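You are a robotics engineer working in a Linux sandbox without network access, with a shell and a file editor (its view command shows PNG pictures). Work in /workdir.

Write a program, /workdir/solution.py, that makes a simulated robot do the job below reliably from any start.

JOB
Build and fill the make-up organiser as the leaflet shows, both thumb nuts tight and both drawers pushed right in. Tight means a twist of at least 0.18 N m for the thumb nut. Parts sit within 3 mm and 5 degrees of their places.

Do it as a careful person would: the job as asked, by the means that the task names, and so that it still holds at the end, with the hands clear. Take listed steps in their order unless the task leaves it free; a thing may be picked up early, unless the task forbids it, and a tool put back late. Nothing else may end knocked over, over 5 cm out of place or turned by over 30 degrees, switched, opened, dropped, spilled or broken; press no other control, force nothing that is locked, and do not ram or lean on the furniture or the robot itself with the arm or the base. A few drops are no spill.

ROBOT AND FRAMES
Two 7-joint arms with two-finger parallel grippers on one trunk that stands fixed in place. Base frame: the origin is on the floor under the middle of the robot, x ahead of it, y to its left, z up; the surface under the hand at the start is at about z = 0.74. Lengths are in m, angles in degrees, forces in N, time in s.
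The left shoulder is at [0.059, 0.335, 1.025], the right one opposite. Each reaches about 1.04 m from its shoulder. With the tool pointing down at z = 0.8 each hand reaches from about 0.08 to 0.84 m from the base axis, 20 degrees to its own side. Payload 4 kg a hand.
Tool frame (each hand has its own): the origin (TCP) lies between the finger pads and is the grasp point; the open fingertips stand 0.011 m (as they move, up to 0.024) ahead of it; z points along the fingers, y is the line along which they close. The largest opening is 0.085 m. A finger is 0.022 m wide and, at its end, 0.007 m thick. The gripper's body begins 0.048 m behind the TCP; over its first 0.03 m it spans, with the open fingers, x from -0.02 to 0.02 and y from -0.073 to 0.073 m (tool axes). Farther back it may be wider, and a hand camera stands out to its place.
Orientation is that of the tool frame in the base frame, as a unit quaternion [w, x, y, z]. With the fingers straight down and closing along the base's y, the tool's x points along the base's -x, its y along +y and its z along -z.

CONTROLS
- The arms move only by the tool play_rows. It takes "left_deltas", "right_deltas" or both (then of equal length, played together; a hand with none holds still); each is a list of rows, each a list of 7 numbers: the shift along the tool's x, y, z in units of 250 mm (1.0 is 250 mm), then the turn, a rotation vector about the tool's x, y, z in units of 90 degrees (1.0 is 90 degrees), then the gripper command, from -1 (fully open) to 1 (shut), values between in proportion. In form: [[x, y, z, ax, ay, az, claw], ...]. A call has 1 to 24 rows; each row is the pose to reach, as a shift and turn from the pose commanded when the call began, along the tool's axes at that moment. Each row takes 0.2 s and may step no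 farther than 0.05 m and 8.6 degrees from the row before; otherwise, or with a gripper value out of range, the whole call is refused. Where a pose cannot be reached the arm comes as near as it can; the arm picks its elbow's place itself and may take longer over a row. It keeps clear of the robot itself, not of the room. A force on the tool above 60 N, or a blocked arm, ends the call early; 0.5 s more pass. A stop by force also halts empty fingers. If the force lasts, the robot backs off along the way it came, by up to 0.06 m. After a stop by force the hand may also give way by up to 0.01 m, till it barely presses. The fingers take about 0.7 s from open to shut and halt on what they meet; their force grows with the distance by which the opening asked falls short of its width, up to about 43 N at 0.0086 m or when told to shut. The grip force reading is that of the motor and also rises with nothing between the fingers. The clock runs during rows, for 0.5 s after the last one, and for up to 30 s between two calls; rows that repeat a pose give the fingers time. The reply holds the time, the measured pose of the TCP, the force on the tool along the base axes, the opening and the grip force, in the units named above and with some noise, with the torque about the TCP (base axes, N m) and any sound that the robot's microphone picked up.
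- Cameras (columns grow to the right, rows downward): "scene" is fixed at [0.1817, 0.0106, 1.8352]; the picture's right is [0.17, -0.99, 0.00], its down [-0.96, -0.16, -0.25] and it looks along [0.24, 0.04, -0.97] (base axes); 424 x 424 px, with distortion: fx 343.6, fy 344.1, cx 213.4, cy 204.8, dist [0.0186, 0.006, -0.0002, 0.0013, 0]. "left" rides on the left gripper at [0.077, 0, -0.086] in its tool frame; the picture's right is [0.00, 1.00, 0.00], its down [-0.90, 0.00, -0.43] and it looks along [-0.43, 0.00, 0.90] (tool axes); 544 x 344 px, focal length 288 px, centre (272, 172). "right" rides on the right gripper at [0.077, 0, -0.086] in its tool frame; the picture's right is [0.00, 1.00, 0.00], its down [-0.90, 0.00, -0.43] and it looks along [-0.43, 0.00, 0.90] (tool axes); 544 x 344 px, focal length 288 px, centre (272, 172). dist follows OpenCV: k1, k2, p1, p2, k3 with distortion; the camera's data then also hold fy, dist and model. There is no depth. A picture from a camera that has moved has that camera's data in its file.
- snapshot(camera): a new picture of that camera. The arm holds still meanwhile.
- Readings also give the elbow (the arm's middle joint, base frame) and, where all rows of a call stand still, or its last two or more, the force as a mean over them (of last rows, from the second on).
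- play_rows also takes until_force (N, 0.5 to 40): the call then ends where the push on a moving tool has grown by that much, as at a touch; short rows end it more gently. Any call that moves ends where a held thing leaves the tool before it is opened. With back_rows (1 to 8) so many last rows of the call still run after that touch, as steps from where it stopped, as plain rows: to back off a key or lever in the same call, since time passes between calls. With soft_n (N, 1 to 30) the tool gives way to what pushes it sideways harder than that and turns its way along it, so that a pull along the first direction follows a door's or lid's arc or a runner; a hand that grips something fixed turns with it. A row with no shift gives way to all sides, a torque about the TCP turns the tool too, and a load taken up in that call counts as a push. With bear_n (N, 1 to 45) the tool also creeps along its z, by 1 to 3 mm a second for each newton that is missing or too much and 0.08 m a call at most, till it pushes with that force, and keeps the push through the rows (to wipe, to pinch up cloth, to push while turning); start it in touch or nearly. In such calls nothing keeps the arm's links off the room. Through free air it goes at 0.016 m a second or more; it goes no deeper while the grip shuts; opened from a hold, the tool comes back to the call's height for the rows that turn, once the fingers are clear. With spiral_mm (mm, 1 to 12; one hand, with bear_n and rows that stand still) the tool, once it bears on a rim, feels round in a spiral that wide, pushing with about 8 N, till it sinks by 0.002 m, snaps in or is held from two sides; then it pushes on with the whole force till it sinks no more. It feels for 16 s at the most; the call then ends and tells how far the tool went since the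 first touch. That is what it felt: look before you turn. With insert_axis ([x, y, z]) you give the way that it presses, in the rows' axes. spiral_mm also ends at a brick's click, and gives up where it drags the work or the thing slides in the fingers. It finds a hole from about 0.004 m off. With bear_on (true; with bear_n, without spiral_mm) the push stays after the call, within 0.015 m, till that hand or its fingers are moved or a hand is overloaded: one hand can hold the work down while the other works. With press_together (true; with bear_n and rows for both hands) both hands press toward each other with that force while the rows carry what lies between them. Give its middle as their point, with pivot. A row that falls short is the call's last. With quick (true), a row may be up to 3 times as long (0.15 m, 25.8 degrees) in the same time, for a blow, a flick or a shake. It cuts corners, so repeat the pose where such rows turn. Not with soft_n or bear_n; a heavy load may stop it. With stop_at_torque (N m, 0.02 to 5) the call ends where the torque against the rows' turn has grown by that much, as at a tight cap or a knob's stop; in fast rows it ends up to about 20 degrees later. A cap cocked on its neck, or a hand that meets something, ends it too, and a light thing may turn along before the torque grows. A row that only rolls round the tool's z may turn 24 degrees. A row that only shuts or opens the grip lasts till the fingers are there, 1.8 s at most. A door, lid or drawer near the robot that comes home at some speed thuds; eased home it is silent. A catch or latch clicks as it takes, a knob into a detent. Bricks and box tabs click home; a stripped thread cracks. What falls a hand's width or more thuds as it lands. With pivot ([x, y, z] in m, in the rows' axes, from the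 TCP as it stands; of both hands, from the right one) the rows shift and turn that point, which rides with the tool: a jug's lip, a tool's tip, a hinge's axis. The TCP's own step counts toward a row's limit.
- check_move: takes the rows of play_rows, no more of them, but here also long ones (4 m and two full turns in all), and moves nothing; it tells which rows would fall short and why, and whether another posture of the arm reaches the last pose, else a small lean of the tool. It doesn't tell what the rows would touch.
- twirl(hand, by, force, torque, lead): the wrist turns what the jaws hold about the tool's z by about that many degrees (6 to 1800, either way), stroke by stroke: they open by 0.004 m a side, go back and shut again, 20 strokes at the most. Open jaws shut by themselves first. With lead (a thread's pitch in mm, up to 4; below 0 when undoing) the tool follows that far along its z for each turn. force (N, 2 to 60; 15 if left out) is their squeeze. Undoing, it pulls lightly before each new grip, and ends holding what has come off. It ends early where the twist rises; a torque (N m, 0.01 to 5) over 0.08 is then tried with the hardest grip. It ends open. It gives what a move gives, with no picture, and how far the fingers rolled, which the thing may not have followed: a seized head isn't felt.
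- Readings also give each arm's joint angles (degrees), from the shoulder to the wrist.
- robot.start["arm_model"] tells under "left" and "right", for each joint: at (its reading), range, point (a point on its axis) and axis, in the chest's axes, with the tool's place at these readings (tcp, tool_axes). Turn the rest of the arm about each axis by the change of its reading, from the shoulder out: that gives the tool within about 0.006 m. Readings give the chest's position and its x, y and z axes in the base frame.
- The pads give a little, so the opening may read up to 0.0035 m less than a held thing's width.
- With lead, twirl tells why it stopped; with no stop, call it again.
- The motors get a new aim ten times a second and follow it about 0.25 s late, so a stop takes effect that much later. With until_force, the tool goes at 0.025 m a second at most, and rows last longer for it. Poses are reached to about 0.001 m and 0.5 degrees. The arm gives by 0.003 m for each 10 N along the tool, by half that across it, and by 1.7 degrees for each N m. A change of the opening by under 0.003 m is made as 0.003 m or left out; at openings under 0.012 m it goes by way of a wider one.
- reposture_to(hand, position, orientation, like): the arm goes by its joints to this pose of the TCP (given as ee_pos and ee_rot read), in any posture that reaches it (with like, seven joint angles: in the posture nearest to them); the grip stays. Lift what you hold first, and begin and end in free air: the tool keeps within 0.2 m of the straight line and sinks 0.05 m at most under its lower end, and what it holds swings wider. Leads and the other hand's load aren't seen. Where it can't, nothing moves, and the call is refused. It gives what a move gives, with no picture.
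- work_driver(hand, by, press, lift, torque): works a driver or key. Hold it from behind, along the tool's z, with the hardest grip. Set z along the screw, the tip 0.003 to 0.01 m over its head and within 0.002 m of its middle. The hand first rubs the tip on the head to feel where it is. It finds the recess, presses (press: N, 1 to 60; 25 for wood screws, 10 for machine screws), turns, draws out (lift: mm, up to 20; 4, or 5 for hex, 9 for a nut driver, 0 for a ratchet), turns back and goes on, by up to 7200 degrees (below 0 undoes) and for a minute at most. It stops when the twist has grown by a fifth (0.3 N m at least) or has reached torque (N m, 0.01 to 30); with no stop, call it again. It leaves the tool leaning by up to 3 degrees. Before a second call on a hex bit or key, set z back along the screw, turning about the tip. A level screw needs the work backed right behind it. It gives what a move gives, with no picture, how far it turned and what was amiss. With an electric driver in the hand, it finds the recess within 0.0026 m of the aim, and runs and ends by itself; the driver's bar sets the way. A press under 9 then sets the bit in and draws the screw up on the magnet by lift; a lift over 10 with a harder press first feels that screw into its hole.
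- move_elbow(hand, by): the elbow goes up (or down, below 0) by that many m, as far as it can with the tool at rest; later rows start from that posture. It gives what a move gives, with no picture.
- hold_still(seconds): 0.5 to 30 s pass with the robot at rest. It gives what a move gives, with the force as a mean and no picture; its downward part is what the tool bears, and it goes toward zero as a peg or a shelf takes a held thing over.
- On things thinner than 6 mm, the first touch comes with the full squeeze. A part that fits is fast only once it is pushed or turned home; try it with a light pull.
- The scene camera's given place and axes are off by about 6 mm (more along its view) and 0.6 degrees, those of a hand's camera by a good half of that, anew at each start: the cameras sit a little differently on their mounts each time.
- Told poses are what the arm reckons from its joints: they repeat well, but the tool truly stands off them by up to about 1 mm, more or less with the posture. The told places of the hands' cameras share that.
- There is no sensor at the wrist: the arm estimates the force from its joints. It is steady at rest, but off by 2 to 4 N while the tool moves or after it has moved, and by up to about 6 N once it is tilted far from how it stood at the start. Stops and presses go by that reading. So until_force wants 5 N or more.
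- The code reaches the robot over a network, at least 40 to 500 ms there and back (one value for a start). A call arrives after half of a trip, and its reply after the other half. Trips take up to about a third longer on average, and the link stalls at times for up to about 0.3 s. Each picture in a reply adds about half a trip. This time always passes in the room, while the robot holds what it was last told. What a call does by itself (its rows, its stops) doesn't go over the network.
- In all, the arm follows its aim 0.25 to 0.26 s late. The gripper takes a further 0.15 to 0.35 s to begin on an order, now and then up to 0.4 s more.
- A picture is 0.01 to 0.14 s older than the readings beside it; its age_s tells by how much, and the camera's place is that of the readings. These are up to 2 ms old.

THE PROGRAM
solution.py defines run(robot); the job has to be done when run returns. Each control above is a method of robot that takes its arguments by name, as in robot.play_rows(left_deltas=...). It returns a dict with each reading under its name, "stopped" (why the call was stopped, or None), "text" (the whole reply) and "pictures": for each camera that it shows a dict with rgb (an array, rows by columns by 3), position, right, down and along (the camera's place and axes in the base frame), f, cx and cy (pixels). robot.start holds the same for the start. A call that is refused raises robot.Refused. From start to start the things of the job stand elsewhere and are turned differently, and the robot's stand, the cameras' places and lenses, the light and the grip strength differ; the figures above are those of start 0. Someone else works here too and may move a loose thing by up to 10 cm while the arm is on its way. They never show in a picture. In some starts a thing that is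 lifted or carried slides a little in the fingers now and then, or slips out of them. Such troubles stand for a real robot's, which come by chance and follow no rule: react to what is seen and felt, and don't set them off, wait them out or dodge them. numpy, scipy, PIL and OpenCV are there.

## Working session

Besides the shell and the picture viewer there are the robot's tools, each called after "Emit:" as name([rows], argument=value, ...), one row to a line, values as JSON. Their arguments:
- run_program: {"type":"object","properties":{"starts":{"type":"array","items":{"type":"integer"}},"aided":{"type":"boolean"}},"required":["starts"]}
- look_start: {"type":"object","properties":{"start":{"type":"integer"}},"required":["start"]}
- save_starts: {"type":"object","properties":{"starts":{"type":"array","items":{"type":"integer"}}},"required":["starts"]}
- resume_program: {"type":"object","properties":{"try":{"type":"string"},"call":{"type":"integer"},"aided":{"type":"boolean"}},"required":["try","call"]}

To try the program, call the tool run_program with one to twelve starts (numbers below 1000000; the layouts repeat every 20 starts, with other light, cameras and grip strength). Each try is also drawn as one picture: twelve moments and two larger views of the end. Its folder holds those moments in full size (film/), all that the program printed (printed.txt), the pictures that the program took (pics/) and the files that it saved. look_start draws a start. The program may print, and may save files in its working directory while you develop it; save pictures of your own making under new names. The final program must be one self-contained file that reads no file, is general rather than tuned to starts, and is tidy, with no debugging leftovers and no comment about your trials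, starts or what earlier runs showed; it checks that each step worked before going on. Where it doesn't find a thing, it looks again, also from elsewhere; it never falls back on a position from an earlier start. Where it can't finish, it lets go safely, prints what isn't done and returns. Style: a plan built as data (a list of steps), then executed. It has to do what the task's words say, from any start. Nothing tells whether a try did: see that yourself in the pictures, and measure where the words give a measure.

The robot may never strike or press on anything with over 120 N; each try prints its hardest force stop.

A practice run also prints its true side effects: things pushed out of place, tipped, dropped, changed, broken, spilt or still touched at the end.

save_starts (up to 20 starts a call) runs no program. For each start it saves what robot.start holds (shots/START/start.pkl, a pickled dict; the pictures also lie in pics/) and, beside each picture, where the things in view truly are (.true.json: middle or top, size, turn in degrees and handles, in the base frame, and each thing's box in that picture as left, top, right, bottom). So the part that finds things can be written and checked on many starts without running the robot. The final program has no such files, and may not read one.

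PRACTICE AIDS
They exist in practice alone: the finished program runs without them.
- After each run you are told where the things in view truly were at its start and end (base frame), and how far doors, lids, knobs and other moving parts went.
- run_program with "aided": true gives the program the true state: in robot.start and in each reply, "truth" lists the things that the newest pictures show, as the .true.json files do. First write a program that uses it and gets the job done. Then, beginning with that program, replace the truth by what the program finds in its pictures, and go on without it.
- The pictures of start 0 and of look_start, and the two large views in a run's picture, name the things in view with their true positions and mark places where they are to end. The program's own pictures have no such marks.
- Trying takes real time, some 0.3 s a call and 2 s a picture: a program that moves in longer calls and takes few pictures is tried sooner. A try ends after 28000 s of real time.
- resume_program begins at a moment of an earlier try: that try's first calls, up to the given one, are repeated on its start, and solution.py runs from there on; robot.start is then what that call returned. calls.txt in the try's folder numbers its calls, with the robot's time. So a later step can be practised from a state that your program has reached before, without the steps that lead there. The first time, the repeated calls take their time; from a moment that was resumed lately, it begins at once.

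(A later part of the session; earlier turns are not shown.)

```bash
cd /workdir && cat src/f_find.py src/g_grips.py
```

```text
# ---------------------------------------------------------------- finding parts on the table

# Ranges of hue (degrees), saturation and brightness, all against the table's grey.
COLOURS = {"pine": ((55, 75), (0.11, 0.40), (1.0, 9)), "oak": ((52, 72), (0.14, 0.42), (0.35, 1.7)),
           "cherry": ((41, 57), (0.12, 0.38), (0.7, 9)), "pink": ((5, 43), (0.07, 0.32), (0.5, 9)),
           "green": ((140, 215), (0.04, 0.4), (0.3, 9)), "purple": ((262, 318), (0.06, 0.5), (0.2, 9)),
           "gold": ((60, 95), (0.15, 0.8), (0.3, 9)), "red": ((15, 37), (0.30, 2), (0.5, 9)),
           "orange": ((43, 60), (0.28, 0.8), (0.6, 9)), "white": ((-20, 380), (-1, 0.11), (1.3, 9)),
           "black": ((-20, 380), (-1, 0.2), (-1, 0.72))}
GOLD_END = 0.030


def within(values, limits, softness):
    return np.clip(np.minimum(values - limits[0], limits[1] - values) / softness + 0.5, 0, 1)


def silhouette(view, pose, shape, mask, near=0.02):
    """Clear the mask where a shape stands in the view."""
    for box in shape.boxes:
        local = apply(inv(view.camera()) @ pose, np.stack(np.meshgrid(*box), -1).reshape(-1, 3))
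        ahead, behind = local[local[:, 2] > near], local[local[:, 2] <= near]
        cuts = [a + (b - a) * (a[2] - near) / (a[2] - b[2]) for a in ahead for b in behind]
        if len(ahead):
            corners = np.round(view.pixels(np.vstack([ahead] + cuts))).astype(np.int32)
            cv2.fillConvexPoly(mask, cv2.convexHull(corners), 0)


class Evidence:
    """What a view tells about things that aren't known yet: colours and edges where nothing known stands."""

    def __init__(self, view, known):
        self.view = view
        self.open = np.ones(view.rgb.shape[:2], np.uint8)
        for hand in HANDS:
            silhouette(view, view.tools[hand], view.grippers[hand], self.open)
        for thing in known:
            silhouette(view, thing.placed(view.tools), thing.shape, self.open)
        self.open = cv2.erode(self.open, np.ones((5, 5)), borderValue=0)
        pixels = view.smooth[::4, ::4].reshape(-1, 3) + 1
        level = pixels.mean(1)
        greys = pixels[(np.abs(pixels / level[:, None] - 1).max(1) < 0.2) & (level > 50) & (level < 170)]
        red, green, blue = np.moveaxis(view.smooth / (np.median(greys, 0) if len(greys) else 95.0), 2, 0)
        across, up = red - green, (red + green - 2 * blue) / np.sqrt(3)
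        self.hue = np.degrees(np.arctan2(up, across)) % 360
        self.saturation = np.hypot(across, up) / (red + green + blue + 0.1)
        self.brightness = np.maximum(np.maximum(red, green), blue)
        tone = np.sqrt(view.smooth + 15)
        along_x, along_y = (cv2.Sobel(tone, cv2.CV_32F, *order) / 8 for order in ((1, 0), (0, 1)))
        self.tensor = cv2.GaussianBlur(np.dstack([(along_x ** 2).sum(2), (along_x * along_y).sum(2),
                                                  (along_y ** 2).sum(2)]), (0, 0), 1.0)

    def likeness(self, colour):
        hue, saturation, brightness = COLOURS[colour]
        around = 1
        if colour == "black":
            around = np.where(self.open, np.minimum(self.brightness, 1.2), 0.85).astype(np.float32)
            around = cv2.morphologyEx(around, cv2.MORPH_CLOSE, np.ones((25, 25))) + 0.01
        return (within(self.hue, hue, 6) * within(self.saturation, saturation, 0.04)
                * within(self.brightness / around, brightness, 0.2) * self.open).astype(np.float32)


def paints(thing, count, random):
    """Points on a thing, and the colour of each."""
    points = thing.shape.surface(0.004)
    if thing.kind == "wall":
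        points = points[points[:, 2] > np.where(points[:, 1] < -0.002, DECK_Z - 1, WALL_TOP - 1) * MM]
    if thing.kind == "leaflet":
        points = points[(points[:, 1] == 0) & (points[:, 2] < 0.12)]
    gold = (thing.kind == "lipstick") & (points[:, 2] < GOLD_END)
    gold |= (thing.kind == "drawer") & (points[:, 1] < -DRAWER[1] / 2 * MM - 0.004)
    chance = np.where(gold, 0.25 / max(gold.sum(), 1), 0.75 / (~gold).sum())
    drawn = random.choice(len(points), count, p=chance / chance.sum())
    return points[drawn], np.where(gold[drawn], "gold", thing.colour)


class Template:
    """A thing and its riders at rest on the table: coloured points, edge points and a ring around them."""

    def __init__(self, thing, riders, rest, random):
        family = [(thing, rest)] + [(rider, rest @ rider.pose) for rider in riders]
        painted = [paints(member, 64 // len(family), random) if member.colour else (np.zeros((0, 3)), [])
                   for member, _ in family]
        self.points = np.vstack([apply(pose, points) for (_, pose), (points, _) in zip(family, painted)])
        self.colours = np.concatenate([colours for _, colours in painted])
        edges = np.vstack([np.c_[apply(pose, member.shape.points), member.shape.tangents @ pose[:3, :3].T]
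                           for member, pose in family])
        edges = edges[random.choice(len(edges), 80)]
        self.edges, self.tangents = edges[:, :3], edges[:, 3:]
        corners = np.vstack([apply(pose, member.shape.surface(0.02)) for member, pose in family])
        self.low, self.high = corners.min(0), corners.max(0)
        low, high = self.low - 0.012, self.high + 0.012
        self.reach = np.linalg.norm(high[:2] - low[:2]) / 2
        self.ring = np.array([(*(low + (high - low) * share)[:2], 0) for t in np.arange(6) / 6
                              for share in ((t, 0, 0), (1, t, 0), (1 - t, 1, 0), (0, 1 - t, 0))])

    def rate(self, places, layers, edges):
        """How well the template fits at each place (x, y, yaw in radians)."""
        poses = np.tile(np.eye(4), (len(places), 1, 1))
        poses[:, :3, :3] = Rotation.from_euler("z", places[:, 2]).as_matrix()
        poses[:, :3, 3] = np.c_[places[:, :2], np.full(len(places), TABLE)]
        sums, weights = np.zeros((3, len(places))), np.zeros((3, len(places)))
        for evidence, likeness in layers:
            view, known = evidence.view, evidence.open.astype(np.float32)
            relative = (inv(view.camera()) @ poses)[:, :3].astype(np.float32)
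            origins = relative[:, :, 3]
            near = view.inside(view.pixels(origins), -view.focal * self.reach / np.maximum(origins[:, 2:], 0.05))
            if not near.any():
                continue
            relative = relative[near]

            def seen(points):
                local = relative @ np.c_[points, np.ones(len(points))].T.astype(np.float32)
                return view.pixels(local.transpose(0, 2, 1)).astype(np.float32)

            def read(image, pixels):
                return cv2.remap(image, pixels, None, cv2.INTER_LINEAR)

            inner, ring = seen(self.points), seen(self.ring)
            ring[self.shadowed(-np.einsum("nij,ni->nj", relative[:, :, :3], relative[:, :, 3]))] = -9
            for colour, image in likeness.items():
                sums[0, near] += read(image, inner[:, self.colours == colour]).sum(1) / len(self.points)
            sums[1, near] += np.max([read(image, ring) for image in likeness.values()], 0).mean(1)
            weights[0, near] += read(known, inner).mean(1)
            weights[1, near] += read(known, ring).mean(1)
            if edges:
                at = seen(self.edges)
                dx, dy = np.moveaxis(unit(seen(self.edges + 0.001 * self.tangents) - at), 2, 0)
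                xx, xy, yy = np.moveaxis(read(evidence.tensor, at), 2, 0)
                across = xx * dy * dy - 2 * xy * dx * dy + yy * dx * dx
                counted = read(known, at)
                sums[2, near] += (np.maximum(2 * across - xx - yy, 0) / (xx + yy + 0.03) * counted).mean(1)
                weights[2, near] += counted.mean(1)
        colour, spill, edge = sums / (weights + [[0.8], [0.05], [0.4]])
        return (colour - spill) * (0.2 + edge if edges else 1)

    def shadowed(self, eyes):
        """Which of the ring's points the thing itself may hide from each eye."""
        ray = eyes[:, None, :2] - self.ring[:, :2] + 1e-9
        first, second = ((side[:2] - self.ring[:, :2]) / ray for side in (self.low, self.high))
        enter, leave = np.minimum(first, second).max(2), np.maximum(first, second).min(2)
        return (leave > np.maximum(enter, 0)) & (enter < self.high[2] / eyes[:, 2:])

    def guesses(self, layers, count, random):
        """Places at which some point of the template lies on a pixel of its colour."""
        places = []
        for evidence, likeness in layers:
            camera = evidence.view.camera()
            for colour, image in likeness.items():
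                blobs = (image > 0.4).astype(np.uint8)
                _, labels, sizes, _ = cv2.connectedComponentsWithStats(blobs)
                rows, columns = np.nonzero(blobs & (sizes[labels, 4] > 8))
                if not len(rows):
                    continue
                chance = sizes[labels[rows, columns], 4] ** -0.6
                drawn = random.choice(len(rows), count // len(layers) // len(likeness), p=chance / chance.sum())
                rays = np.c_[(np.c_[columns, rows][drawn] - evidence.view.centre) / evidence.view.focal, np.ones(len(drawn))]
                rays = rays @ camera[:3, :3].T
                x, y, z = random.choice(self.points[self.colours == colour], len(drawn)).T
                hits = camera[:3, 3] + rays * ((TABLE + z - camera[2, 3]) / np.minimum(rays[:, 2], -0.05))[:, None]
                yaw = random.uniform(-np.pi, np.pi, len(drawn))
                places.append(np.c_[hits[:, 0] - np.cos(yaw) * x + np.sin(yaw) * y,
                                    hits[:, 1] - np.sin(yaw) * x - np.cos(yaw) * y, yaw])
        return np.vstack(places + [np.zeros((0, 3))])

    def search(self, layers, allowed, random):
        """The likeliest places with their ratings, found by scattering ever less around the best so far."""
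        places = self.guesses(layers, 8000, random)
        places = places[allowed(places)]
        if not len(places):
            return []
        scale = np.array([1, 1, 1 / self.reach])
        for stage, scatter in enumerate(np.geomspace(0.25 * self.reach, 0.001, 10)):
            ratings, best = self.rate(places, layers, stage > 1), []
            ratings[~allowed(places)] = -1
            while len(best) < (40 if stage < 4 else 10) and ratings.max() > -1:
                best.append((ratings.max(), places[ratings.argmax()]))
                away = places - best[-1][1]
                away[:, 2] = wrap(away[:, 2], 2 * np.pi)
                ratings[np.linalg.norm(away / scale, axis=1) < 0.004 + 0.2 * self.reach] = -1
            places = np.array([place for _, place in best])
            young = np.repeat(places, 25, 0)
            places = np.vstack([places, places + (0, 0, np.pi), young + random.normal(0, scatter, young.shape) * scale])
        return best


def rests_of(kind):
    """The ways in which a thing may stand or lie on the table, its usual one first."""
    turns = {"wall": [("y", 90), ("y", -90)], "mirror": [("x", 90), ("x", -90)], "divider": [("x", 90)],
             "nut": [("x", 0), ("x", 180)], "lipstick": [("x", 0), ("x", 90)], "cup": [("x", 0), ("x", 90), ("y", 90)],
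             "drawer": [("x", 0), ("x", 180), ("x", -90), ("y", 90), ("y", -90)]}.get(kind, [("x", 0)])
    rests = [shift(z=-apply(turn(*each), SHAPES[kind].corners)[:, 2].min()) @ turn(*each) for each in turns]
    return {"base": [at(0, 0, BASE_TOP)], "deck": [at(0, 0, 11)] + rests, "leaflet": [turn("x", -28)]}.get(kind, rests)


def vacant(points, things):
    """Which of these places on the table (x, y) aren't taken by one of the things."""
    free = np.ones(len(points), bool)
    for thing in things:
        local = apply(inv(thing.placed()), np.c_[points, np.full(len(points), TABLE + 0.01)])
        free &= ~((local[:, :2] > thing.shape.low[:2] - 0.006) & (local[:, :2] < thing.shape.high[:2] + 0.006)
                  & (np.abs(local[:, 2:]) < 0.2)).all(1)
    return free


def locate(thing, riders, rests, views, known, allowed):
    """Put a thing where the views show it best. Gives how sure that is: colour rating and share of edges."""
    random = np.random.default_rng(0)
    evidences = [Evidence(view, known) for view in views]
    colours = {"gold", *(member.colour for member in [thing] + riders)}
    likeness = [{colour: evidence.likeness(colour) for colour in colours} for evidence in evidences]
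    standing = [other for other in known if other.holder is None]
    options = []
    for rest in rests:
        template = Template(thing, riders, rest, random)
        layers = [(evidence, {colour: images[colour] for colour in sorted(set(template.colours))})
                  for evidence, images in zip(evidences, likeness)]
        found = template.search(layers, lambda places: allowed(places) & vacant(places[:, :2], standing), random)
        options += [(rating, flat(x, y, TABLE, np.degrees(yaw)) @ rest) for rating, (x, y, yaw) in found]
    options.sort(key=lambda option: -option[0])
    results = [(0.0, 0.0, thing.pose)]
    for rating, pose in options[:6]:
        if rating > 0.5 * options[0][0] > 0:
            thing.holder, thing.pose = None, pose
            share = fit({thing: STANDING}, views, known + [thing] + riders, (4, 2.5, 1.5), riders=riders)[thing]
            results.append((rating, share, thing.pose))
    rating, share, thing.pose = max(results, key=lambda result: result[0] * min(result[1], 0.75) ** 3)
    return rating, share


# ---------------------------------------------------------------- ways to hold the parts

def box_gaps(boxes, poses, others):
    """The least gap between `boxes` at each of the poses and the boxes `others`; below 0 where they overlap."""
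    own = poses[:, :3, :3].transpose(0, 2, 1)
    fixed = np.broadcast_to(np.eye(3), own.shape)
    axes = np.concatenate([fixed, own, np.cross(own[:, :, None], fixed[:, None]).reshape(-1, 9, 3)], 1)
    lengths = np.linalg.norm(axes, axis=2, keepdims=True)
    axes = np.where(lengths > 1e-3, axes / (lengths + 1e-9), axes[:, :1]).transpose(0, 2, 1).astype(np.float32)
    turned = own.astype(np.float32) @ axes
    middles = boxes.mean(2) @ turned + poses[:, None, :3, 3] @ axes
    halves = np.ptp(boxes, axis=2) / 2 @ np.abs(turned)
    gaps = np.abs(middles[:, :, None] - (others.mean(2) @ axes)[:, None])
    gaps -= halves[:, :, None] + (np.ptp(others, axis=2) / 2 @ np.abs(axes))[:, None]
    return gaps.max(3).min((1, 2))


def separation(shape, poses, other, pose, enough=0.04):
    """How far a shape at each of the poses stays from another; exact only up to `enough`."""
    poses = inv(pose) @ poses
    gaps = np.linalg.norm(np.maximum(np.abs(poses[:, :3, :3] @ shape.middle + poses[:, :3, 3] - other.middle)
                                     - (other.high - other.middle), 0), axis=1) - shape.radius
    for boxes, others in ((shape.bounds, other.bounds), (shape.boxes, other.bounds), (shape.boxes, other.boxes)):
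        near = gaps < enough
        if near.any():
            gaps[near] = box_gaps(boxes, poses[near], others)
    return gaps


class Grip(NamedTuple):
    """The tool's pose in a part's frame, the width held and the opening around it (mm), and how poor a hold it is."""
    pose: np.ndarray
    width: int
    opening: int
    cost: float


@lru_cache(None)
def grips_of(kind):
    found = []
    for closing, width, opening, cost, leans, spots in pinches(kind):
        down = unit(closing * closing[2] - UP) if abs(closing[2]) < 0.99 else np.array([0, 1.0, 0])
        for lean in leans:
            along = Rotation.from_rotvec(np.radians(lean) * closing).apply(down)
            for side in (1, -1):
                axes = np.c_[np.cross(side * closing, along), side * closing, along]
                poses = np.array([frame(np.array(spot) * MM + along * (depth * MM - fingertip(width * MM)), axes)
                                  for spot, depth in spots])
                fitting = np.flatnonzero(separation(gripper_shape(opening), poses, SHAPES[kind], np.eye(4)) > 0.0012)
                found += [Grip(poses[index], width, opening, cost + 0.25 * index) for index in fitting[:2]]
    return found


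@lru_cache(None)
def pushes_of(kind):
    """Poses in which the shut fingers touch a drawer's knob from the front."""
    found = []
    for roll, pitch, spin in product((-40, -20, -10, 0, 10, 20, 40), (-16, -13, *range(-10, 61, 10)), (90, -90)):
        axes = rot("y", roll) @ rot("x", pitch) @ rot("z", spin) @ rot("y", 180)
        tip = np.array([0, -DRAWER[1] / 2 - KNOB_LENGTH, KNOB_Z]) * MM
        start = frame(tip + axes[:, 2] * (7 * MM * np.cos(np.radians(1.5 * pitch)) - fingertip(0)), axes)
        poses = moved([start] * 150, np.outer(np.arange(150), (0, -0.2 * MM, 0)))
        touching = np.flatnonzero(separation(gripper_shape(0), poses, SHAPES[kind], np.eye(4)) < 0)
        found.append(Grip(poses[touching[-1]], 0, 0, abs(roll) / 40 + abs(pitch) / 20))
    return found


def pinches(kind):
    """Closing direction, width, opening, cost and leans of each pinch, and spots with the fingertips' depth past them."""
    x, y, z = np.eye(3)
    upper = range(-60, 61, 10)
    if kind == "wall":
        return [(x, 5, 20, 0, upper, [((0, 28, 58), 14), ((0, 28, 63), 11)]),
                (x, 5, 20, 0.3, upper, [((0, 48, 58), 14)]), (x, 5, 20, 0.3, upper, [((0, 8, 58), 14)]),
                (x, 5, 20, 1, upper, [((0, -36, 28), 12)])]
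    if kind in ("mirror", "divider"):
        middle = [(0, 160), (-25, 152), (25, 152)] if kind == "mirror" else [(0, 58)]
        return ([(y, 5, 20, 0, upper, [((along, 0, height), 15)]) for along, height in middle]
                + [(y, 5, 20, abs(along) / 100, upper, [((along, 0, 58), 14)]) for along in (-100, -86, -72, 72, 86, 100)])
    if kind == "deck":
        return [(y, 57, 68, 0, range(-50, 51, 10), [((end, 0, 2.5), 9), ((end, 0, 2.5), 5)]) for end in (-160, 160)]
    if kind == "nut":
        return ([(rot("z", yaw) @ x, 26, 42, 0, [0], [((0, 0, 6.5), 3.5)]) for yaw in range(0, 180, 15)]
                + [(rot("z", yaw) @ x, 26, 42, 2, [-20, 20], [((0, 0, 9), 2.5)]) for yaw in range(0, 180, 30)])
    if kind == "drawer":
        knob = [((0, out, KNOB_Z), depth) for out, depth in ((-38, 8), (-40, 8), (-42, 8), (-44, 7), (-46, 6), (-49, 5))]
        return ([(rot("y", roll) @ x, 15, 32, abs(roll) / 60, range(-75, 76, 15), knob) for roll in range(-45, 46, 15)]
                + [(y, 3, 18, 1.5, upper, [((0, 27.7, 27), 10)])]
                + [(x, 3, 16, 1.5, upper, [((side, -12.5, 28), 10), ((side, -9, 28), 10), ((side, 0, 27), 10)])
                   for side in (-38.2, 38.2)])
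    if kind == "cup":
        return ([(y, 36, 50, abs(along) / 60, upper, [((along, 0, 88), 10), ((along, 0, 91), 7)]) for along in (-18, 0, 18)]
                + [(x, 3, 16, 1, upper, [((side, 0, 88), 10), ((side, 0, 92), 7)]) for side in (-37.7, 37.7)]
                + [(x, 78, 85, 1.5, upper, [((0, 0, 88), 10), ((0, 0, 91), 7)])])
    return [(closing, 18, 32, 0, upper, [((0, 0, 74), 10), ((0, 0, 75), 7)]) for closing in (x, y)]


def symmetries(kind):
    """The turns that leave a part as it was."""
    count = {"divider": 2, "deck": 2, "cup": 2, "lipstick": 4, "nut": 24}.get(kind, 1)
    return [turn("z", 360 * index / count) for index in range(count)]
```

```bash
cd /workdir && cat src/h_plan.py
```

```text
# ---------------------------------------------------------------- planning moves

ROOMY = 0.025
BACK = 0.05
LIFT = np.array([0 * UP, 0.03 * UP])
TRUNK = Shape([[(-300, 150), (-450, 450), (0, 1150)]])
TABLE_TOP = Shape([[(0, 1500), (-1500, 1500), (-700, 0)]])
STANDERS = ("nut", "drawer", "cup", "lipstick")


class Berth(NamedTuple):
    """A pose for a part, and the shifts that lead from there out into free air."""
    pose: np.ndarray
    way: np.ndarray


class Meeting(NamedTuple):
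    """A pose in the air at which the other hand takes a part over, and its grip."""
    pose: np.ndarray
    grip: Grip


@lru_cache(None)
def limb_shape(length):
    return Shape([[span(0, 100), span(0, 100), (-length / MM - 30, 50)]])


def other_hand(hand):
    return HANDS[1 - HANDS.index(hand)]


def cheapest(costs, count):
    """The indices of the least finite costs."""
    order = np.argsort(costs, axis=None, kind="stable")[:count]
    return [np.unravel_index(index, costs.shape) for index in order if np.isfinite(costs.flat[index])]


class Planner:
    """Tells which poses and ways are free, from the things known and the arms' build."""

    def __init__(self, start, things):
        self.things = things
        self.arms = {hand: Kinematics(start, hand) for hand in HANDS}
        self.ignored = []
        self.area = None

    def obstacles(self, moving=None):
        return [(thing.shape, thing.placed()) for thing in self.things
                if thing.holder not in HANDS and thing is not moving and thing not in self.ignored]

    def clearance(self, shape, poses, obstacles):
        gaps = np.full(len(poses), 0.04)
        for other, pose in obstacles + [(TABLE_TOP, shift(z=TABLE)), (TRUNK, np.eye(4))]:
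            gaps = np.minimum(gaps, separation(shape, poses, other, pose))
        return gaps

    def room(self, hand, tools):
        """The least room of the joints (degrees) at each of the poses, whatever the stack's shape."""
        arm = self.arms[hand]
        return arm.room(arm.solve(tools.reshape(-1, 4, 4))).reshape(tools.shape[:-2])

    def limbs(self, hand, tools):
        """The forearm's and the upper arm's shapes and poses."""
        arm = self.arms[hand]
        elbows, wrists = arm.bones(arm.solve(tools))
        limbs = []
        for start, end, length in ((elbows, wrists, arm.fore), (arm.shoulder, elbows, arm.upper)):
            along = unit(end - start)
            across = unit(np.cross(along, (0.01, 0.02, 1)))
            poses = np.tile(np.eye(4), (len(tools), 1, 1))
            poses[:, :3, :3], poses[:, :3, 3] = np.stack([across, np.cross(along, across), along], 2), end
            limbs.append((limb_shape(length), poses))
        return limbs

    def hand_clearance(self, hand, tools, opening, obstacles):
        """How far the gripper and the forearm stay from everything at each of these poses."""
        gaps = self.clearance(gripper_shape(opening), tools, obstacles)
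        forearm, poses = self.limbs(hand, tools)[0]
        for other, pose in obstacles:
            gaps = np.minimum(gaps, separation(forearm, poses, other, pose))
        return gaps

    def arm_clearance(self, hand, tools, load, other):
        """How far an arm and its load stay from the other arm, which is given as (tool pose, load)."""
        def bodies(name, poses, held):
            return (self.limbs(name, poses) + [(gripper_shape(60), poses)]
                    + ([(held.shape, poses @ held.pose)] if held else []))
        theirs = bodies(other_hand(hand), other[0][None], other[1])
        return np.min([separation(shape, poses, their, pose[0], 0.1)
                       for shape, poses in bodies(hand, tools, load) for their, pose in theirs], 0)

    def rate(self, hand, thing, grips, berth):
        """The cost of each grip on a part that comes to a berth or leaves it; inf where it can't be done."""
        tools = berth.pose @ np.array([grip.pose for grip in grips])
        shifts = np.vstack([berth.way[:1]] + [np.linspace(a, b, 3)[1:] for a, b in zip(berth.way, berth.way[1:])])
        carried = np.stack([moved(tools, step) for step in shifts], 1)
        emptied = np.stack([carried[:, 0] @ shift(z=-back) for back in (0, BACK / 2, BACK)], 1)
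        room = self.room(hand, np.concatenate([carried, emptied], 1)).min(1)
        gaps, obstacles = np.where((room > 0) & (tools[:, 2, 2] < -0.25), 0.04, -1), self.obstacles(thing)
        for stack, sizes in ((emptied, [grip.opening for grip in grips]), (carried, [grip.width for grip in grips])):
            for size in set(sizes):
                some = (gaps > 0.0012) & (np.array(sizes) == size)
                if some.any():
                    least = self.hand_clearance(hand, stack[some].reshape(-1, 4, 4), size, obstacles)
                    gaps[some] = np.minimum(gaps[some], least.reshape(some.sum(), -1).min(1))
        loose = [(other.shape, other.pose) for other in self.things
                 if other.holder is None and other is not thing and other.kind in STANDERS and other not in self.ignored]
        if min([separation(thing.shape, moved([berth.pose] * len(shifts), shifts), *pair).min() for pair in loose] + [1]) < 0:
            gaps[:] = -1
        costs = (np.array([grip.cost for grip in grips]) / 2 + 3 * (1 + tools[:, 2, 2]) - 1.5 * self.arms[hand].sign * tools[:, 1, 3]
                 + 1.5 * np.exp(-np.maximum(room, 0) / 10) + np.exp(-np.maximum(gaps, 0) / 0.004))
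        return np.where(gaps > 0.0012, costs, np.inf)

    def rate_seatings(self, hand, thing, grips, berth):
        """Costs by symmetry of the part (rows) and grip (columns). A nut is turned, so the tool must stand upright on it."""
        turned = [grip._replace(pose=symmetry @ grip.pose) for symmetry in symmetries(thing.kind) for grip in grips]
        costs = self.rate(hand, thing, turned, berth).reshape(-1, len(grips))
        return np.where([thing.kind == "nut" and grip.pose[2, 2] > -0.985 for grip in grips], np.inf, costs)

    def route(self, hand, start, spin, goal, opening, load=None, other=None, moving=None, effort=0):
        """Rows that lead from one tool pose to another through free air, or None.

        The hand leaves and arrives along straight lines; between those its joints move evenly.
        Where that finds no roomy way, up to `effort` ways that bulge out at random are tried.
        """
        arm, obstacles = self.arms[hand], self.obstacles(moving)

        def clearance(tools):
            gaps = self.hand_clearance(hand, tools, opening, obstacles)
            if load:
                gaps = np.minimum(gaps, self.clearance(load.shape, tools @ load.pose, obstacles))
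            if other:
                gaps = np.minimum(gaps, self.arm_clearance(hand, tools, load, other) * 0.5)
            return gaps

        def lowness(pose):
            """A cost for crossing the table so low that a thing that was moved meanwhile could be in the way."""
            lowest = apply(pose @ load.pose, load.shape.corners)[:, 2].min() if load else np.inf
            crossing = np.linalg.norm((goal - start)[:2, 3]) > 0.1
            return 0.2 * (crossing and min(lowest, pose[2, 3] - 0.025) < TABLE + 0.105)

        def exits(pose):
            inward = unit((arm.shoulder - pose[:3, 3]) * (1, 1, 0))
            least = min(clearance(pose[None])[0] - 0.0005, 0.008)
            found = [(lowness(pose), np.zeros((0, 4, 4)), pose)] if least >= 0.008 else []
            back, slant = -pose[:3, 2], unit(UP + inward)
            for first, second in ((UP, UP), (back, UP), (UP, slant), (unit(2 * UP + inward),) * 2, (back, slant),
                                  (unit(UP + 2 * inward), slant), (back, back)):
                line = moved([pose] * 11, np.cumsum([0.02 * first] * 3 + [0.03 * second] * 8, 0))
                gaps, room = clearance(line), arm.room(arm.solve(line) * (1, 1, 1, 1, 1, 0))
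                good = np.cumprod((gaps >= least) & (room > -3))
                found += [(0.03 * index + 0.001 * len(found) + lowness(line[index]), line[:index + 1], line[index])
                          for index in (1, 2, 4, 6, 8, 10) if good[index] and gaps[index] > 0.012]
            return found

        pairs = sorted(product(exits(start), exits(goal)), key=lambda pair: pair[0][0] + pair[1][0])
        random, best = np.random.default_rng(0), (0.008, None)
        courses = [(pair, np.zeros(6)) for pair in pairs[:6] + pairs[6::max(len(pairs) // 30, 1)] + pairs[-3:]]
        courses += [(pairs[random.integers(len(pairs))], random.normal(0, (10, 8, 8, 15, 10, 30)) * index / effort * 2)
                    for index in range(effort if pairs else 0)]
        for ((_, out, first), (_, back, last)), bulge in courses:
            ends = arm.solve(np.array([first, last]))
            ends[0, 5] = spin + wrap(ends[0, 5] - spin)

            def joints(shares):
                return ends[0] + np.outer(shares, ends[1] - ends[0]) + np.outer(np.sin(np.pi * shares), bulge)

            if bulge.any() and best[0] > 0.016:
                break
            if arm.room(joints(np.linspace(0, 1, 9))).min() < min(arm.room(ends).min() - 1, 5):
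                continue
            fine = arm.forward(joints(np.linspace(0, 1, 40)))
            steps = np.maximum(np.linalg.norm(np.diff(fine[:, :3, 3], axis=0), axis=1) / 0.04,
                               Rotation.from_matrix((inv(fine[:-1]) @ fine[1:])[:, :3, :3]).magnitude() / np.radians(7.2))
            travel = np.r_[0, np.cumsum(steps)]
            shares = np.interp(np.linspace(0, travel[-1], 2 * int(travel[-1]) + 3), travel, np.linspace(0, 1, 40))
            middle = arm.forward(joints(shares))
            gaps = clearance(middle)
            away = np.linalg.norm(middle[:, None, :3, 3] - middle[[0, -1], :3, 3], axis=2)
            least = (gaps + np.maximum(ROOMY + 0.002 - gaps[[0, -1]] - 0.3 * away, 0).max(1)).min()
            if least > best[0] and gaps.min() > 0.006:
                best = (least, np.concatenate([out, middle[2::2], back[-2::-1], [goal]]))
            if best[0] >= ROOMY:
                break
        return best[1]

    def can_carry(self, hand, thing, grip, start, goal):
        """Whether a part can be carried from one pose to another in this grip."""
        start, goal = start @ grip.pose, goal @ grip.pose
        spin = self.arms[hand].solve(start[None])[0, 5]
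        return self.route(hand, start, spin, goal, grip.width, Thing(thing.kind, inv(grip.pose)), moving=thing) is not None

    def twist(self, hand, starts, goals):
        """A cost for how far the wrist has to spin between tool poses."""
        spins = [self.arms[hand].solve(poses.reshape(-1, 4, 4))[:, 5].reshape(poses.shape[:-2]) for poses in (starts, goals)]
        return np.abs(spins[1] - spins[0]) / 250

    def seating(self, hand, thing, grip, start, berth):
        """The berth, turned so that a part held in this grip can be brought there from `start`, or None."""
        goals = berth.pose @ np.array(symmetries(thing.kind))
        costs = self.rate_seatings(hand, thing, [grip], berth)[:, 0] + self.twist(hand, start @ grip.pose, goals @ grip.pose)
        for index, in cheapest(costs, 3):
            if self.can_carry(hand, thing, grip, start, moved(goals[index], berth.way[-1])):
                return Berth(goals[index], berth.way)
        return None

    def good_grips(self, hand, thing, berth, count):
        grips = grips_of(thing.kind)
        return [grips[index] for index, in cheapest(self.rate_seatings(hand, thing, grips, berth).min(0), count)]

    def spot(self, hand, thing, grip, start, takers, shunned=None):
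        """A free berth on the table for a held part, from which one of the takers (hand, grip) can fetch it."""
        grid = np.array(list(product(np.arange(0.2, 0.8, 0.025), np.arange(-0.6, 0.6, 0.025))))
        grid = grid[[cv2.pointPolygonTest(self.area, (x, y), True) > thing.shape.radius / 2 for x, y in grid]]
        if shunned is not None:
            grid = grid[np.linalg.norm(grid[:, None] - shunned[:, :2], axis=2).min(1) > 0.16]
        poses = np.array([flat(x, y, TABLE, yaw) for x, y in grid for yaw in range(0, 360, 30)]).reshape(-1, 4, 4)
        gaps = np.min([separation(thing.shape, poses, *pair) for pair in self.obstacles(thing)], 0)
        poses, gaps = poses[gaps > 0.012], np.minimum(gaps[gaps > 0.012], 0.04)
        if not len(poses) or not takers:
            return None
        rooms = np.array([self.room(name, poses @ other.pose) for name, other in takers])
        rooms = np.minimum(np.minimum(rooms, self.room(hand, poses @ grip.pose)), 25)
        costs = -rooms / 25 - gaps / 0.03 + np.linalg.norm(poses[:, :3, 3] - start[:3, 3], axis=1)
        costs = np.where(rooms > 3, costs + 0.05 * np.arange(len(takers))[:, None], np.inf)
        for index, in cheapest(costs.min(0), 60):
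            berth, (name, other) = Berth(poses[index], LIFT), takers[costs[:, index].argmin()]
            if (np.isfinite(self.rate(hand, thing, [grip], berth) + self.rate(name, thing, [other], berth))[0]
                    and self.can_carry(hand, thing, grip, start, moved(berth.pose, LIFT[-1]))):
                return berth
        return None

    def meeting(self, hand, thing, grip, start, offered):
        """A meeting at which the other hand takes a held part over in one of the offered grips, or None."""
        taker, obstacles = other_hand(hand), self.obstacles(thing)
        turns = np.concatenate([euler("zx", *np.array(list(product(range(0, 360, 15), (0, 90, -90)))).T),
                                Rotation.random(200, random_state=0).as_matrix()])
        poses = np.array([frame(place, rotation) for rotation in turns
                          for place in product((0.38, 0.48), (-0.1, 0, 0.1), (1.0, 1.08))]) @ shift(*-thing.shape.middle)
        poses = poses[np.min([self.room(hand, poses @ grip.pose @ shift(z=-back)) for back in (0, BACK)], 0) > 5]
        backs = np.array([shift(z=-back) for back in (0, BACK / 2, BACK)])
        apart_by = np.array([min(separation(gripper_shape(other.opening), other.pose @ backs, gripper_shape(grip.opening),
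                                            grip.pose @ back).min() for back in backs) for other in offered])
        costs = np.where(apart_by > 0.012, 0.02 * np.arange(len(offered)) - 50 * np.minimum(apart_by, 0.04), np.inf)
        for index, in cheapest(costs, 6) if len(poses) else []:
            given, taken = poses @ grip.pose, poses @ offered[index].pose
            rooms = np.minimum(self.room(hand, given), self.room(taker, taken[:, None] @ backs).min(1))
            costs = np.where(rooms > 5, given[:, 2, 2] + taken[:, 2, 2] - np.minimum(rooms, 25) / 25, np.inf)
            for which, in cheapest(costs, 60):
                limbs = [self.limbs(name, tools[which][None]) for name, tools in ((hand, given), (taker, taken))]
                if (min(separation(*first, second[0], second[1][0], 0.1)[0] for first, second in product(*limbs)) > 0.06
                        and self.hand_clearance(taker, taken[which] @ backs, offered[index].opening, obstacles).min() > 0.03
                        and self.clearance(thing.shape, poses[which][None], obstacles)[0] > 0.03
                        and self.can_carry(hand, thing, grip, start, poses[which])):
                    return Meeting(poses[which], offered[index])
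        return None

    def detour(self, hand, thing, grip, start, offers):
        """Where a held part goes so as to change its grip for one of the offers (hand: grips), or None."""
        if thing.kind in STANDERS:
            berth = self.spot(hand, thing, grip, start, [(name, other) for name in HANDS for other in offers[name][:12]])
            if berth:
                return berth
        return self.meeting(hand, thing, grip, start, offers[other_hand(hand)]) if offers[other_hand(hand)] else None

    def offers(self, thing, berth):
        return {hand: self.good_grips(hand, thing, berth, 80) for hand in HANDS}

    def fetching(self, things, berth, shunned=()):
        """Which hand is to pick up which of the things, and in which grip, for it to get to the berth; or None."""
        grips, goals = grips_of(things[0].kind), berth.pose @ np.array(symmetries(things[0].kind))
        held = np.array([grip.pose for grip in grips])
        takes = np.array([[self.rate(hand, thing, grips, Berth(thing.placed(), LIFT)) for hand in HANDS] for thing in things])
        puts = np.array([self.rate_seatings(hand, things[0], grips, berth) for hand in HANDS])
        twists = np.array([[self.twist(hand, thing.placed() @ held, goals[:, None] @ held) for hand in HANDS] for thing in things])
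        for which, side, index in cheapest((takes[:, :, None] + puts + twists).min(2), 12):
            thing, hand = things[which], HANDS[side]
            if self.seating(hand, thing, grips[index], moved(thing.placed(), LIFT[-1]), berth):
                return hand, thing, grips[index]
        offers = self.offers(things[0], berth)
        for side in HANDS:
            if things[0].kind not in STANDERS and not offers[other_hand(side)]:
                takes[:, HANDS.index(side)] = np.inf
        candidates = cheapest(takes, 200)
        for which, side, index in candidates[:4] + candidates[4::5] if any(offers.values()) else []:
            thing, hand = things[which], HANDS[side]
            if self.detour(hand, thing, grips[index], moved(thing.placed(), LIFT[-1]), offers):
                return hand, thing, grips[index]
        return None

    def viewpoints(self, hand, target, distances, tilts, others=()):
        """Free tool poses from which the camera has the target a little above its picture's middle."""
        distance, tilt, azimuth, roll = np.array(list(product(distances, tilts, range(0, 360, 30), range(0, 360, 45)))).T
        cameras = np.tile(np.eye(4), (len(roll), 1, 1))
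        cameras[:, :3, :3] = euler("ZYZ", azimuth, 180 - tilt, roll)
        cameras[:, :3, 3] = target - distance[:, None] * cameras[:, :3, 2]
        tools = cameras @ turn("x", -8) @ inv(CAMERA_MOUNT)
        tools = tools[(self.room(hand, tools) > 10) & (tools[:, 2, 2] < -0.1)]
        if len(tools):
            tools = tools[self.hand_clearance(hand, tools, 85, self.obstacles()) > 0.03]
        for other in others:
            if len(tools):
                tools = tools[self.arm_clearance(hand, tools, None, other) > 0.06]
        return tools
```

```bash
cd /workdir && cat src/j_job.py
```

```text
# ---------------------------------------------------------------- getting about and looking

SLID = spread(3, 3, 0.3, 0.05, 0.05, 2)
FRAME_PARTS = ("wall", "mirror", "divider", "deck")


def overhead(x, y):
    """The tool pose from which the camera looks straight down on a place of the table."""
    return frame((x, y, TABLE + 0.48), rot("z", -90) @ rot("x", 180)) @ inv(CAMERA_MOUNT)


def within_reach(places):
    return (places[:, 0] > 0.17) & (np.hypot(places[:, 0] - 0.06, np.abs(places[:, 1]) - 0.33) < 0.84)


def facing_robot(places):
    return (np.abs(places[:, 0] - 0.7) < 0.27) & (np.abs(places[:, 1]) < 0.6) & (np.sin(places[:, 2]) < -0.6)


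class Bench:
    """The robot at its table: what it knows of the things, and how it gets about among them."""

    def __init__(self, robot):
        self.rig = Rig(robot)
        self.arms = self.rig.arms
        self.things = []
        self.doubted = []
        self.planner = Planner(robot.start, self.things)
        self.base = None

    def load(self, hand):
        return next((thing for thing in self.things if thing.holder == hand), None)

    def riders(self, holder):
        return [thing for thing in self.things if thing.holder is holder and thing.kind in FRAME_PARTS]

    def doubt(self, thing):
        if thing not in self.doubted:
            log("   doubt", thing.kind, thing.colour)  #dbg
            self.doubted.append(thing)

    def look(self, *hands):
        """New views; loose things that are missing from them are noted."""
        views = self.rig.look(*hands)
        for thing in self.things:
            if thing.holder is None and thing.kind in STANDERS and any(seems_gone(thing, view, self.things) for view in views):
                self.doubt(thing)
        return views

    def try_travel(self, hand, goal, effort=0):
        """Take a hand to a pose if there is a free way, planning anew where the arm falls short."""
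        arm, other, model = self.arms[hand], other_hand(hand), self.planner.arms[hand]
        for _ in range(3):
            rows = self.planner.route(hand, arm.aimed(), model.sign * arm.reading("joint angles")[6], goal,
                                      round(max(arm.gap(), 0) / MM), self.load(hand),
                                      (self.arms[other].pose(), self.load(other)), effort=effort)
            if rows is None:
                return False
            arrived = arm.follow(rows)
            if np.linalg.norm(model.bones(model.solve(arm.told()[None]))[0] - arm.reading("elbow")) > 0.1:
                arm.raise_elbow()
            if arrived:
                return True
        return False

    def travel(self, hand, goal):
        """Take a hand to a pose; the other one steps aside if it is in the way."""
        if not self.try_travel(hand, goal, 60):
            self.park(other_hand(hand))
            if not self.try_travel(hand, goal, 500):
                raise Trouble(f"there is no free way for the {hand} hand")

    def parking(self, hand):
        return overhead(0.42, 0.58 * self.planner.arms[hand].sign)

    def park(self, hand):
        if apart(self.arms[hand].aimed(), self.parking(hand))[0] > 0.02 and not self.try_travel(hand, self.parking(hand), 300):
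            raise Trouble(f"the {hand} hand finds no way aside")

    def make_room(self, hand, tools):
        """Park the other hand if it is too near to these poses."""
        other = other_hand(hand)
        if self.planner.arm_clearance(hand, np.array(tools), self.load(hand), (self.arms[other].pose(), None)).min() < 0.06:
            self.park(other)

    def stand_at_best(self, hand, tools, merits):
        """Take a hand to the best of these poses that it can get to. Tells whether there was one."""
        if not len(tools):
            return False
        model = self.planner.arms[hand]
        joints, now = model.solve(tools), model.solve(self.arms[hand].aimed()[None])
        costs = np.abs(joints - now).max(1) / 900 + 0.2 * np.exp(-model.room(joints) / 15) - merits
        return any(self.try_travel(hand, tools[index]) for index, in cheapest(costs, 8))

    def watch(self, hand, thing, poses, others=()):
        """Put a hand's camera where it sees much of a thing at these poses, clear of the other arm at `others`."""
        other = other_hand(hand)
        points = thing.shape.points[::max(len(thing.shape.points) // 40, 1)]
        points = np.vstack([apply(pose, points) for pose in poses])
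        normal = poses[0][:3, (thing.shape.high - thing.shape.low).argmin()]
        others = [(tool, self.load(other)) for tool in [self.arms[other].pose(), *others]]
        nearest = 0.15 + 0.7 * thing.shape.radius
        tools = self.planner.viewpoints(hand, points.mean(0), nearest + np.array([0, 0.07, 0.15, 0.25]), (25, 45, 62), others)
        blockers = [(shape, pose, 0) for shape, pose in self.planner.obstacles(thing)]
        blockers += [(gripper_shape(30), tool, 0) for tool, _ in others[:2]]
        shown, merits = {}, []
        for camera in tools @ CAMERA_MOUNT:
            eye, local = camera[:3, 3], apply(inv(camera), points)
            key = tuple(eye.round(3))
            if key not in shown:
                shown[key] = ~hidden(points, eye, blockers)
            across, down = local[:, :2].T / local[:, 2]
            framed = (np.abs(across) < 0.9) & (down > -0.55) & (down < 0.2)
            facing = 0.5 + 0.5 * abs(camera[:3, 2] @ normal) if thing.kind in FRAME_PARTS else 1
            merits.append((shown[key] & framed).mean() * facing * (nearest / local[:, 2].mean()) ** 0.7)
        self.arms[hand].jaws(OPENING)
        return self.stand_at_best(hand, tools, np.array(merits))

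    def look_around(self, hand, place, distances, tilts, count):
        """Views of a place from several sides, with the camera turned another way each time."""
        other, views = other_hand(hand), []
        self.arms[hand].jaws(OPENING)
        tools = self.planner.viewpoints(hand, place, distances, tilts, [(self.arms[other].pose(), self.load(other))])
        for _ in range(count):
            merits = -0.3 * tools[:, 2, 2]
            for view in views:
                taken = view.tools[hand]
                merits += 0.5 * np.exp(-tools[:, :3, 0] @ taken[:3, 0] / 3) - np.exp(
                    -np.linalg.norm((tools - taken) @ CAMERA_MOUNT[:, 3], axis=1) / 0.15)
            if self.stand_at_best(hand, tools, merits):
                views += self.rig.look(hand)
        return views

    def overview(self):
        """Views of the whole table."""
        views = []
        for hand, outer, inner in (("left", 0.48, 0.12), ("right", -0.40, -0.08)):
            if self.load(hand):
                continue
            self.arms[hand].jaws(OPENING)
            for x, y in ((0.62, outer), (0.37, outer), (0.37, inner), (0.62, inner)):
                if self.try_travel(hand, overhead(x, y)):
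                    views += self.rig.look(hand)
            for target, heading in (((0.62, inner), (1, 0)), ((0.55, outer * 0.85), (0.5, np.sign(outer)))):
                tools = self.planner.viewpoints(hand, np.r_[target, TABLE], (0.5, 0.56), (30, 40))
                if self.stand_at_best(hand, tools, 3 * (tools @ CAMERA_MOUNT)[:, :2, 2] @ unit(np.array(heading))):
                    views += self.rig.look(hand)
            self.park(hand)
        return views

    def survey(self, stock):
        """Look the table over, find all things and calibrate the cameras."""
        unknown = Thing("unknown", shift(z=TABLE))
        self.things.append(unknown)
        for hand, arm in self.arms.items():
            arm.go(shift(z=max(1.13 - arm.aimed()[2, 3], 0)) @ arm.aimed())
            model = self.planner.arms[hand]
            arm.swing(self.parking(hand), model.as_read(model.solve(self.parking(hand)[None])[0]))
        views = self.overview()
        self.things.remove(unknown)
        self.take_stock(stock, views)
        for hand in HANDS:
            end = 0.07 * np.sign(self.base.pose[1, 0]) * self.planner.arms[hand].sign
            views += self.look_around(hand, apply(self.base.pose, (end, 0, 0)), (0.22,), (15, 30), 3)
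            self.park(hand)
        fit({thing: STANDING for thing in self.things if thing.holder is None and len(thing.shape.points)}, views,
            self.things, (3, 2, 1.5), calibrate=True)
        self.planner.area = cv2.convexHull(np.array([thing.placed()[:2, 3] for thing in self.things], np.float32))
        log("mounts", [md(inv(CAMERA_MOUNT) @ m) for m in self.rig.mounts.values()])  #dbg
        for t in self.things: log("  ", t.kind, t.colour, md(t.placed()))  #dbg

    def take_stock(self, stock, views):
        for kind, colour, riders in stock:
            thing, rest = Thing(kind, np.eye(4), colour), rests_of(kind)[0]
            riders = [Thing(name, at(*place), holder=thing) for name, place in riders]
            rating, share = locate(thing, riders, [rest], views, self.things, facing_robot if kind == "leaflet" else within_reach)
            log("found", kind, colour, np.round((rating, share), 2))  #dbg
            if kind in STANDERS and (rating < 0.2 or share < 0.55):
                self.doubt(thing)
            self.things += [thing] + riders
            if kind == "base":
                self.base = thing
            if kind == "deck":
                fit({self.base: STANDING, thing: STANDING}, views, self.things, (6, 4, 2.5, 1.5), calibrate=True)
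                self.things.append(Thing("deck rest", thing.pose @ inv(rest)))

    def refind(self, thing):
        """Look again for a thing that isn't where it was: around that place, then all over the table."""
        last, riders = thing.pose, self.riders(thing)
        known = [other for other in self.things if other not in self.doubted + riders and other.holder not in HANDS]
        free = [hand for hand in (HANDS if last[1, 3] > 0 else HANDS[::-1]) if not self.load(hand)]
        self.park(other_hand(free[0]))
        views = self.look_around(free[0], np.r_[last[:2, 3], TABLE], (0.34, 0.42), (10, 30), 3)
        rests = rests_of(thing.kind)
        for allowed in (lambda places: np.linalg.norm(places[:, :2] - last[:2, 3], axis=1) < 0.25, within_reach):
            rating, share = locate(thing, riders, rests, views, known, allowed) if views else (0, 0)
            log("   refind", thing.kind, round(rating, 2), round(share, 2), md(thing.pose), "moved", md(inv(last) @ thing.pose))  #dbg
            if rating > 0.2 and share > 0.55:
                return
            thing.pose = last
            if views and fit({thing: SLID}, views, self.things, riders=riders)[thing] > 0.7:
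                log("   still there", thing.kind, md(inv(last) @ thing.pose))  #dbg
                return
            thing.pose = last
            views += self.overview()
        raise Trouble(f"the {thing.kind} is nowhere to be seen")

    def settle_doubts(self):
        while self.doubted:
            self.refind(self.doubted[0])
            self.doubted.pop(0)


# ---------------------------------------------------------------- handling parts

IN_HAND = spread(1, 0.3, 1, 0.2, 1, 0.2)
SLIPPED = spread(4, 0.3, 4, 0.4, 8, 0.4)
RACKED = {"wall": spread(0.7, 1, 0.2, 0.1, 1, 0.3), "mirror": spread(1, 0.7, 0.2, 1, 0.1, 0.2),
          "divider": spread(1, 0.7, 0.2, 1, 0.1, 0.2)}


class Hold(NamedTuple):
    """How a hand holds its part: the grip, the part's pose between the pads, and the share of its edges last seen."""
    grip: Grip
    pose: np.ndarray
    share: float


class Handling(Bench):
    """Picking parts up, keeping track of them in the hand, passing them on and putting them down."""

    def __init__(self, robot):
        super().__init__(robot)
        self.holds, self.origins = {}, {}

    def refit(self, thing, views, freedom):
        """Fit a part that is about to be gripped to new views."""
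        rack, before = thing.holder, thing.placed()
        freedom = {thing: RACKED[thing.kind], rack: SLID} if rack else {thing: freedom}
        saved = {member: member.pose for member in freedom}
        share = fit(freedom, views, self.things, (4, 3, 2, 1.5), riders=self.riders(rack) if rack else ())[thing]
        log("   refit", thing.kind, round(share, 2), md(inv(before) @ thing.placed()))  #dbg
        if share < 0.5:
            for member, pose in saved.items():
                member.pose = pose
            self.doubt(rack or thing)
            raise Trouble(f"the {thing.kind} isn't where it was")

    def pinching(self, hand, grip):
        """Whether the shut fingers have something of this grip's width between them."""
        return max(grip.width - 4, 1.2) < self.arms[hand].gap() / MM < grip.width + 3

    def grasp(self, hand, thing, grip, freedom=SLID):
        """Close a hand on a part; if that fails, the hand draws back."""
        arm = self.arms[hand]
        arm.jaws(grip.opening * MM)
        self.travel(hand, thing.placed() @ grip.pose @ shift(z=-BACK))
        self.refit(thing, self.look(hand), freedom)
        if any(np.linalg.norm((other.placed() - thing.placed())[:2, 3]) < 0.25 for other in self.doubted if other is not thing):
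            raise Trouble(f"something near the {thing.kind} was moved")
        start = thing.placed() @ grip.pose @ shift(z=0.006 - BACK)
        arm.go(start)
        try:
            if arm.feel(thing.placed() @ grip.pose, 8, 0.005):
                raise Trouble(f"the fingers met something on their way to the {thing.kind}")
            self.refit(thing, self.look(hand), freedom)
            arm.jaws(0)
            log("   grasp", hand, thing.kind, "err", md(inv(arm.pose()) @ thing.placed() @ grip.pose), "gap", arm.gap(), grip.width, md(grip.pose))  #dbg
            if not self.pinching(hand, grip):
                raise Trouble(f"the fingers didn't close on the {thing.kind}")
        except Trouble:
            arm.jaws(grip.opening * MM)
            arm.go(start, 0.015)
            self.doubt(thing.holder or thing)
            raise
        thing.holder, thing.pose = hand, inv(arm.pose()) @ thing.placed()
        self.note_hold(hand, grip, 1.0)
        if thing in self.doubted:
            self.doubted.remove(thing)

    def note_hold(self, hand, grip, share):
        """Keep how a part sits between the pads, which leave it free only in their own plane."""
        thing = self.load(hand)
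        thing.pose = from_vector(to_vector(thing.pose @ grip.pose) * (1, 0, 1, 0, 1, 0)) @ inv(grip.pose)
        self.holds[hand] = Hold(grip, thing.pose, share)

    def pick(self, hand, thing, grip):
        self.make_room(hand, [thing.placed() @ grip.pose @ shift(z=-back) for back in (0, BACK)])
        self.grasp(hand, thing, grip)
        self.origins[thing] = thing.placed(self.rig.tools())
        self.arms[hand].go(moved(self.arms[hand].aimed(), LIFT[-1]), 0.015)
        self.measure(hand, self.look(hand))

    def measure(self, hand, views, over_base=False):
        """Fit what a hand holds to new views; where its edges have gone, it has slid and is searched for."""
        thing, hold = self.load(hand), self.holds[hand]
        if not self.pinching(hand, hold.grip):
            raise Trouble(f"the {thing.kind} has left the fingers")
        freedom = {thing: IN_HAND, self.base: SLID} if over_base else {thing: IN_HAND}
        riders = self.riders(self.base) if over_base else ()
        share = fit(freedom, views, self.things, (4, 3, 2, 1.5), priors={thing: hold.pose}, riders=riders)[thing]
        for shifts, turns in (((-4, 0, 4), (-10, -5, 0, 5, 10)), ((-10, -4, 2, 8), range(-60, 61, 8))):
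            if share > (min(hold.share - 0.1, 0.8) if len(turns) < 6 else 0.5):
                break
            pad = shift(z=0.012)
            starts = [pad @ at(x, 0, z + 3) @ turn("y", angle) @ inv(pad) @ hold.pose
                      for x, z, angle in product(shifts, shifts, turns)]
            tight = thing.pose
            rough = sorted(starts, key=lambda start: -edge_share(thing, start, views, self.things, 4))
            found = best_fit(thing, rough[:8], SLIPPED, views, self.things, (5, 3.5, 2.5, 1.5))
            log("   slide?", round(share, 2), round(found, 2), md(thing.pose @ inv(tight)))  #dbg
            if found > share + 0.1:
                self.note_hold(hand, hold.grip, found)
                share = fit(freedom, views, self.things, (3, 2, 1.5), riders=riders)[thing]
            else:
                thing.pose = tight
        self.holds[hand] = self.holds[hand]._replace(share=share)
        log("   measure", thing.kind, len(views), round(share, 2), "held", md(thing.pose @ hold.grip.pose), self.arms[hand].gap())  #dbg
        if share < 0.4:
            raise Trouble(f"the {thing.kind} isn't in the hand as it was")

    def release(self, hand, holder=None):
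        arm, thing = self.arms[hand], self.load(hand)
        pose = arm.pose() @ thing.pose
        arm.jaws(self.holds[hand].grip.opening * MM)
        thing.holder, thing.pose = holder, inv(holder.pose) @ pose if holder else pose
        arm.go(arm.aimed() @ shift(z=-BACK), 0.015)

    def hand_over(self, hand, meeting):
        thing, giver, taker = self.load(hand), self.arms[hand], other_hand(hand)
        self.park(taker)
        self.travel(hand, meeting.pose @ inv(thing.pose))
        self.measure(hand, self.look(hand))
        held = thing.pose
        thing.holder, thing.pose = None, giver.pose() @ held
        try:
            self.grasp(taker, thing, meeting.grip, spread(2, 2, 2, 0.7, 0.7, 0.7))
        except Trouble:
            thing.holder, thing.pose = hand, held
            self.doubted[:] = [other for other in self.doubted if other is not thing]
            raise
        giver.jaws(self.holds[hand].grip.opening * MM)
        giver.go(giver.aimed() @ shift(z=-BACK), 0.015)
        self.park(hand)
        self.measure(taker, self.look(taker))

    def set_down(self, hand, berth):
        arm, thing = self.arms[hand], self.load(hand)
        self.make_room(hand, [berth.pose @ inv(thing.pose)])
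        self.travel(hand, moved(berth.pose, LIFT[-1]) @ inv(thing.pose))
        self.measure(hand, self.look(hand))
        arm.go(moved(berth.pose, 0.015 * UP) @ inv(thing.pose))
        arm.feel(moved(berth.pose, -0.001 * UP) @ inv(thing.pose))
        self.release(hand)
        thing.pose = berth.pose

    def recover(self):
        """After a mishap, note what has left the hands; it will be looked for below where it was lost."""
        for hand, arm in self.arms.items():
            thing = self.load(hand)
            if thing and not self.pinching(hand, self.holds[hand].grip):
                pose = arm.pose() @ thing.pose
                thing.holder, thing.pose = None, flat(*pose[:2, 3], TABLE, yaw_of(pose))
                self.doubt(thing)
                arm.go(moved(arm.aimed(), 0.03 * UP))
```

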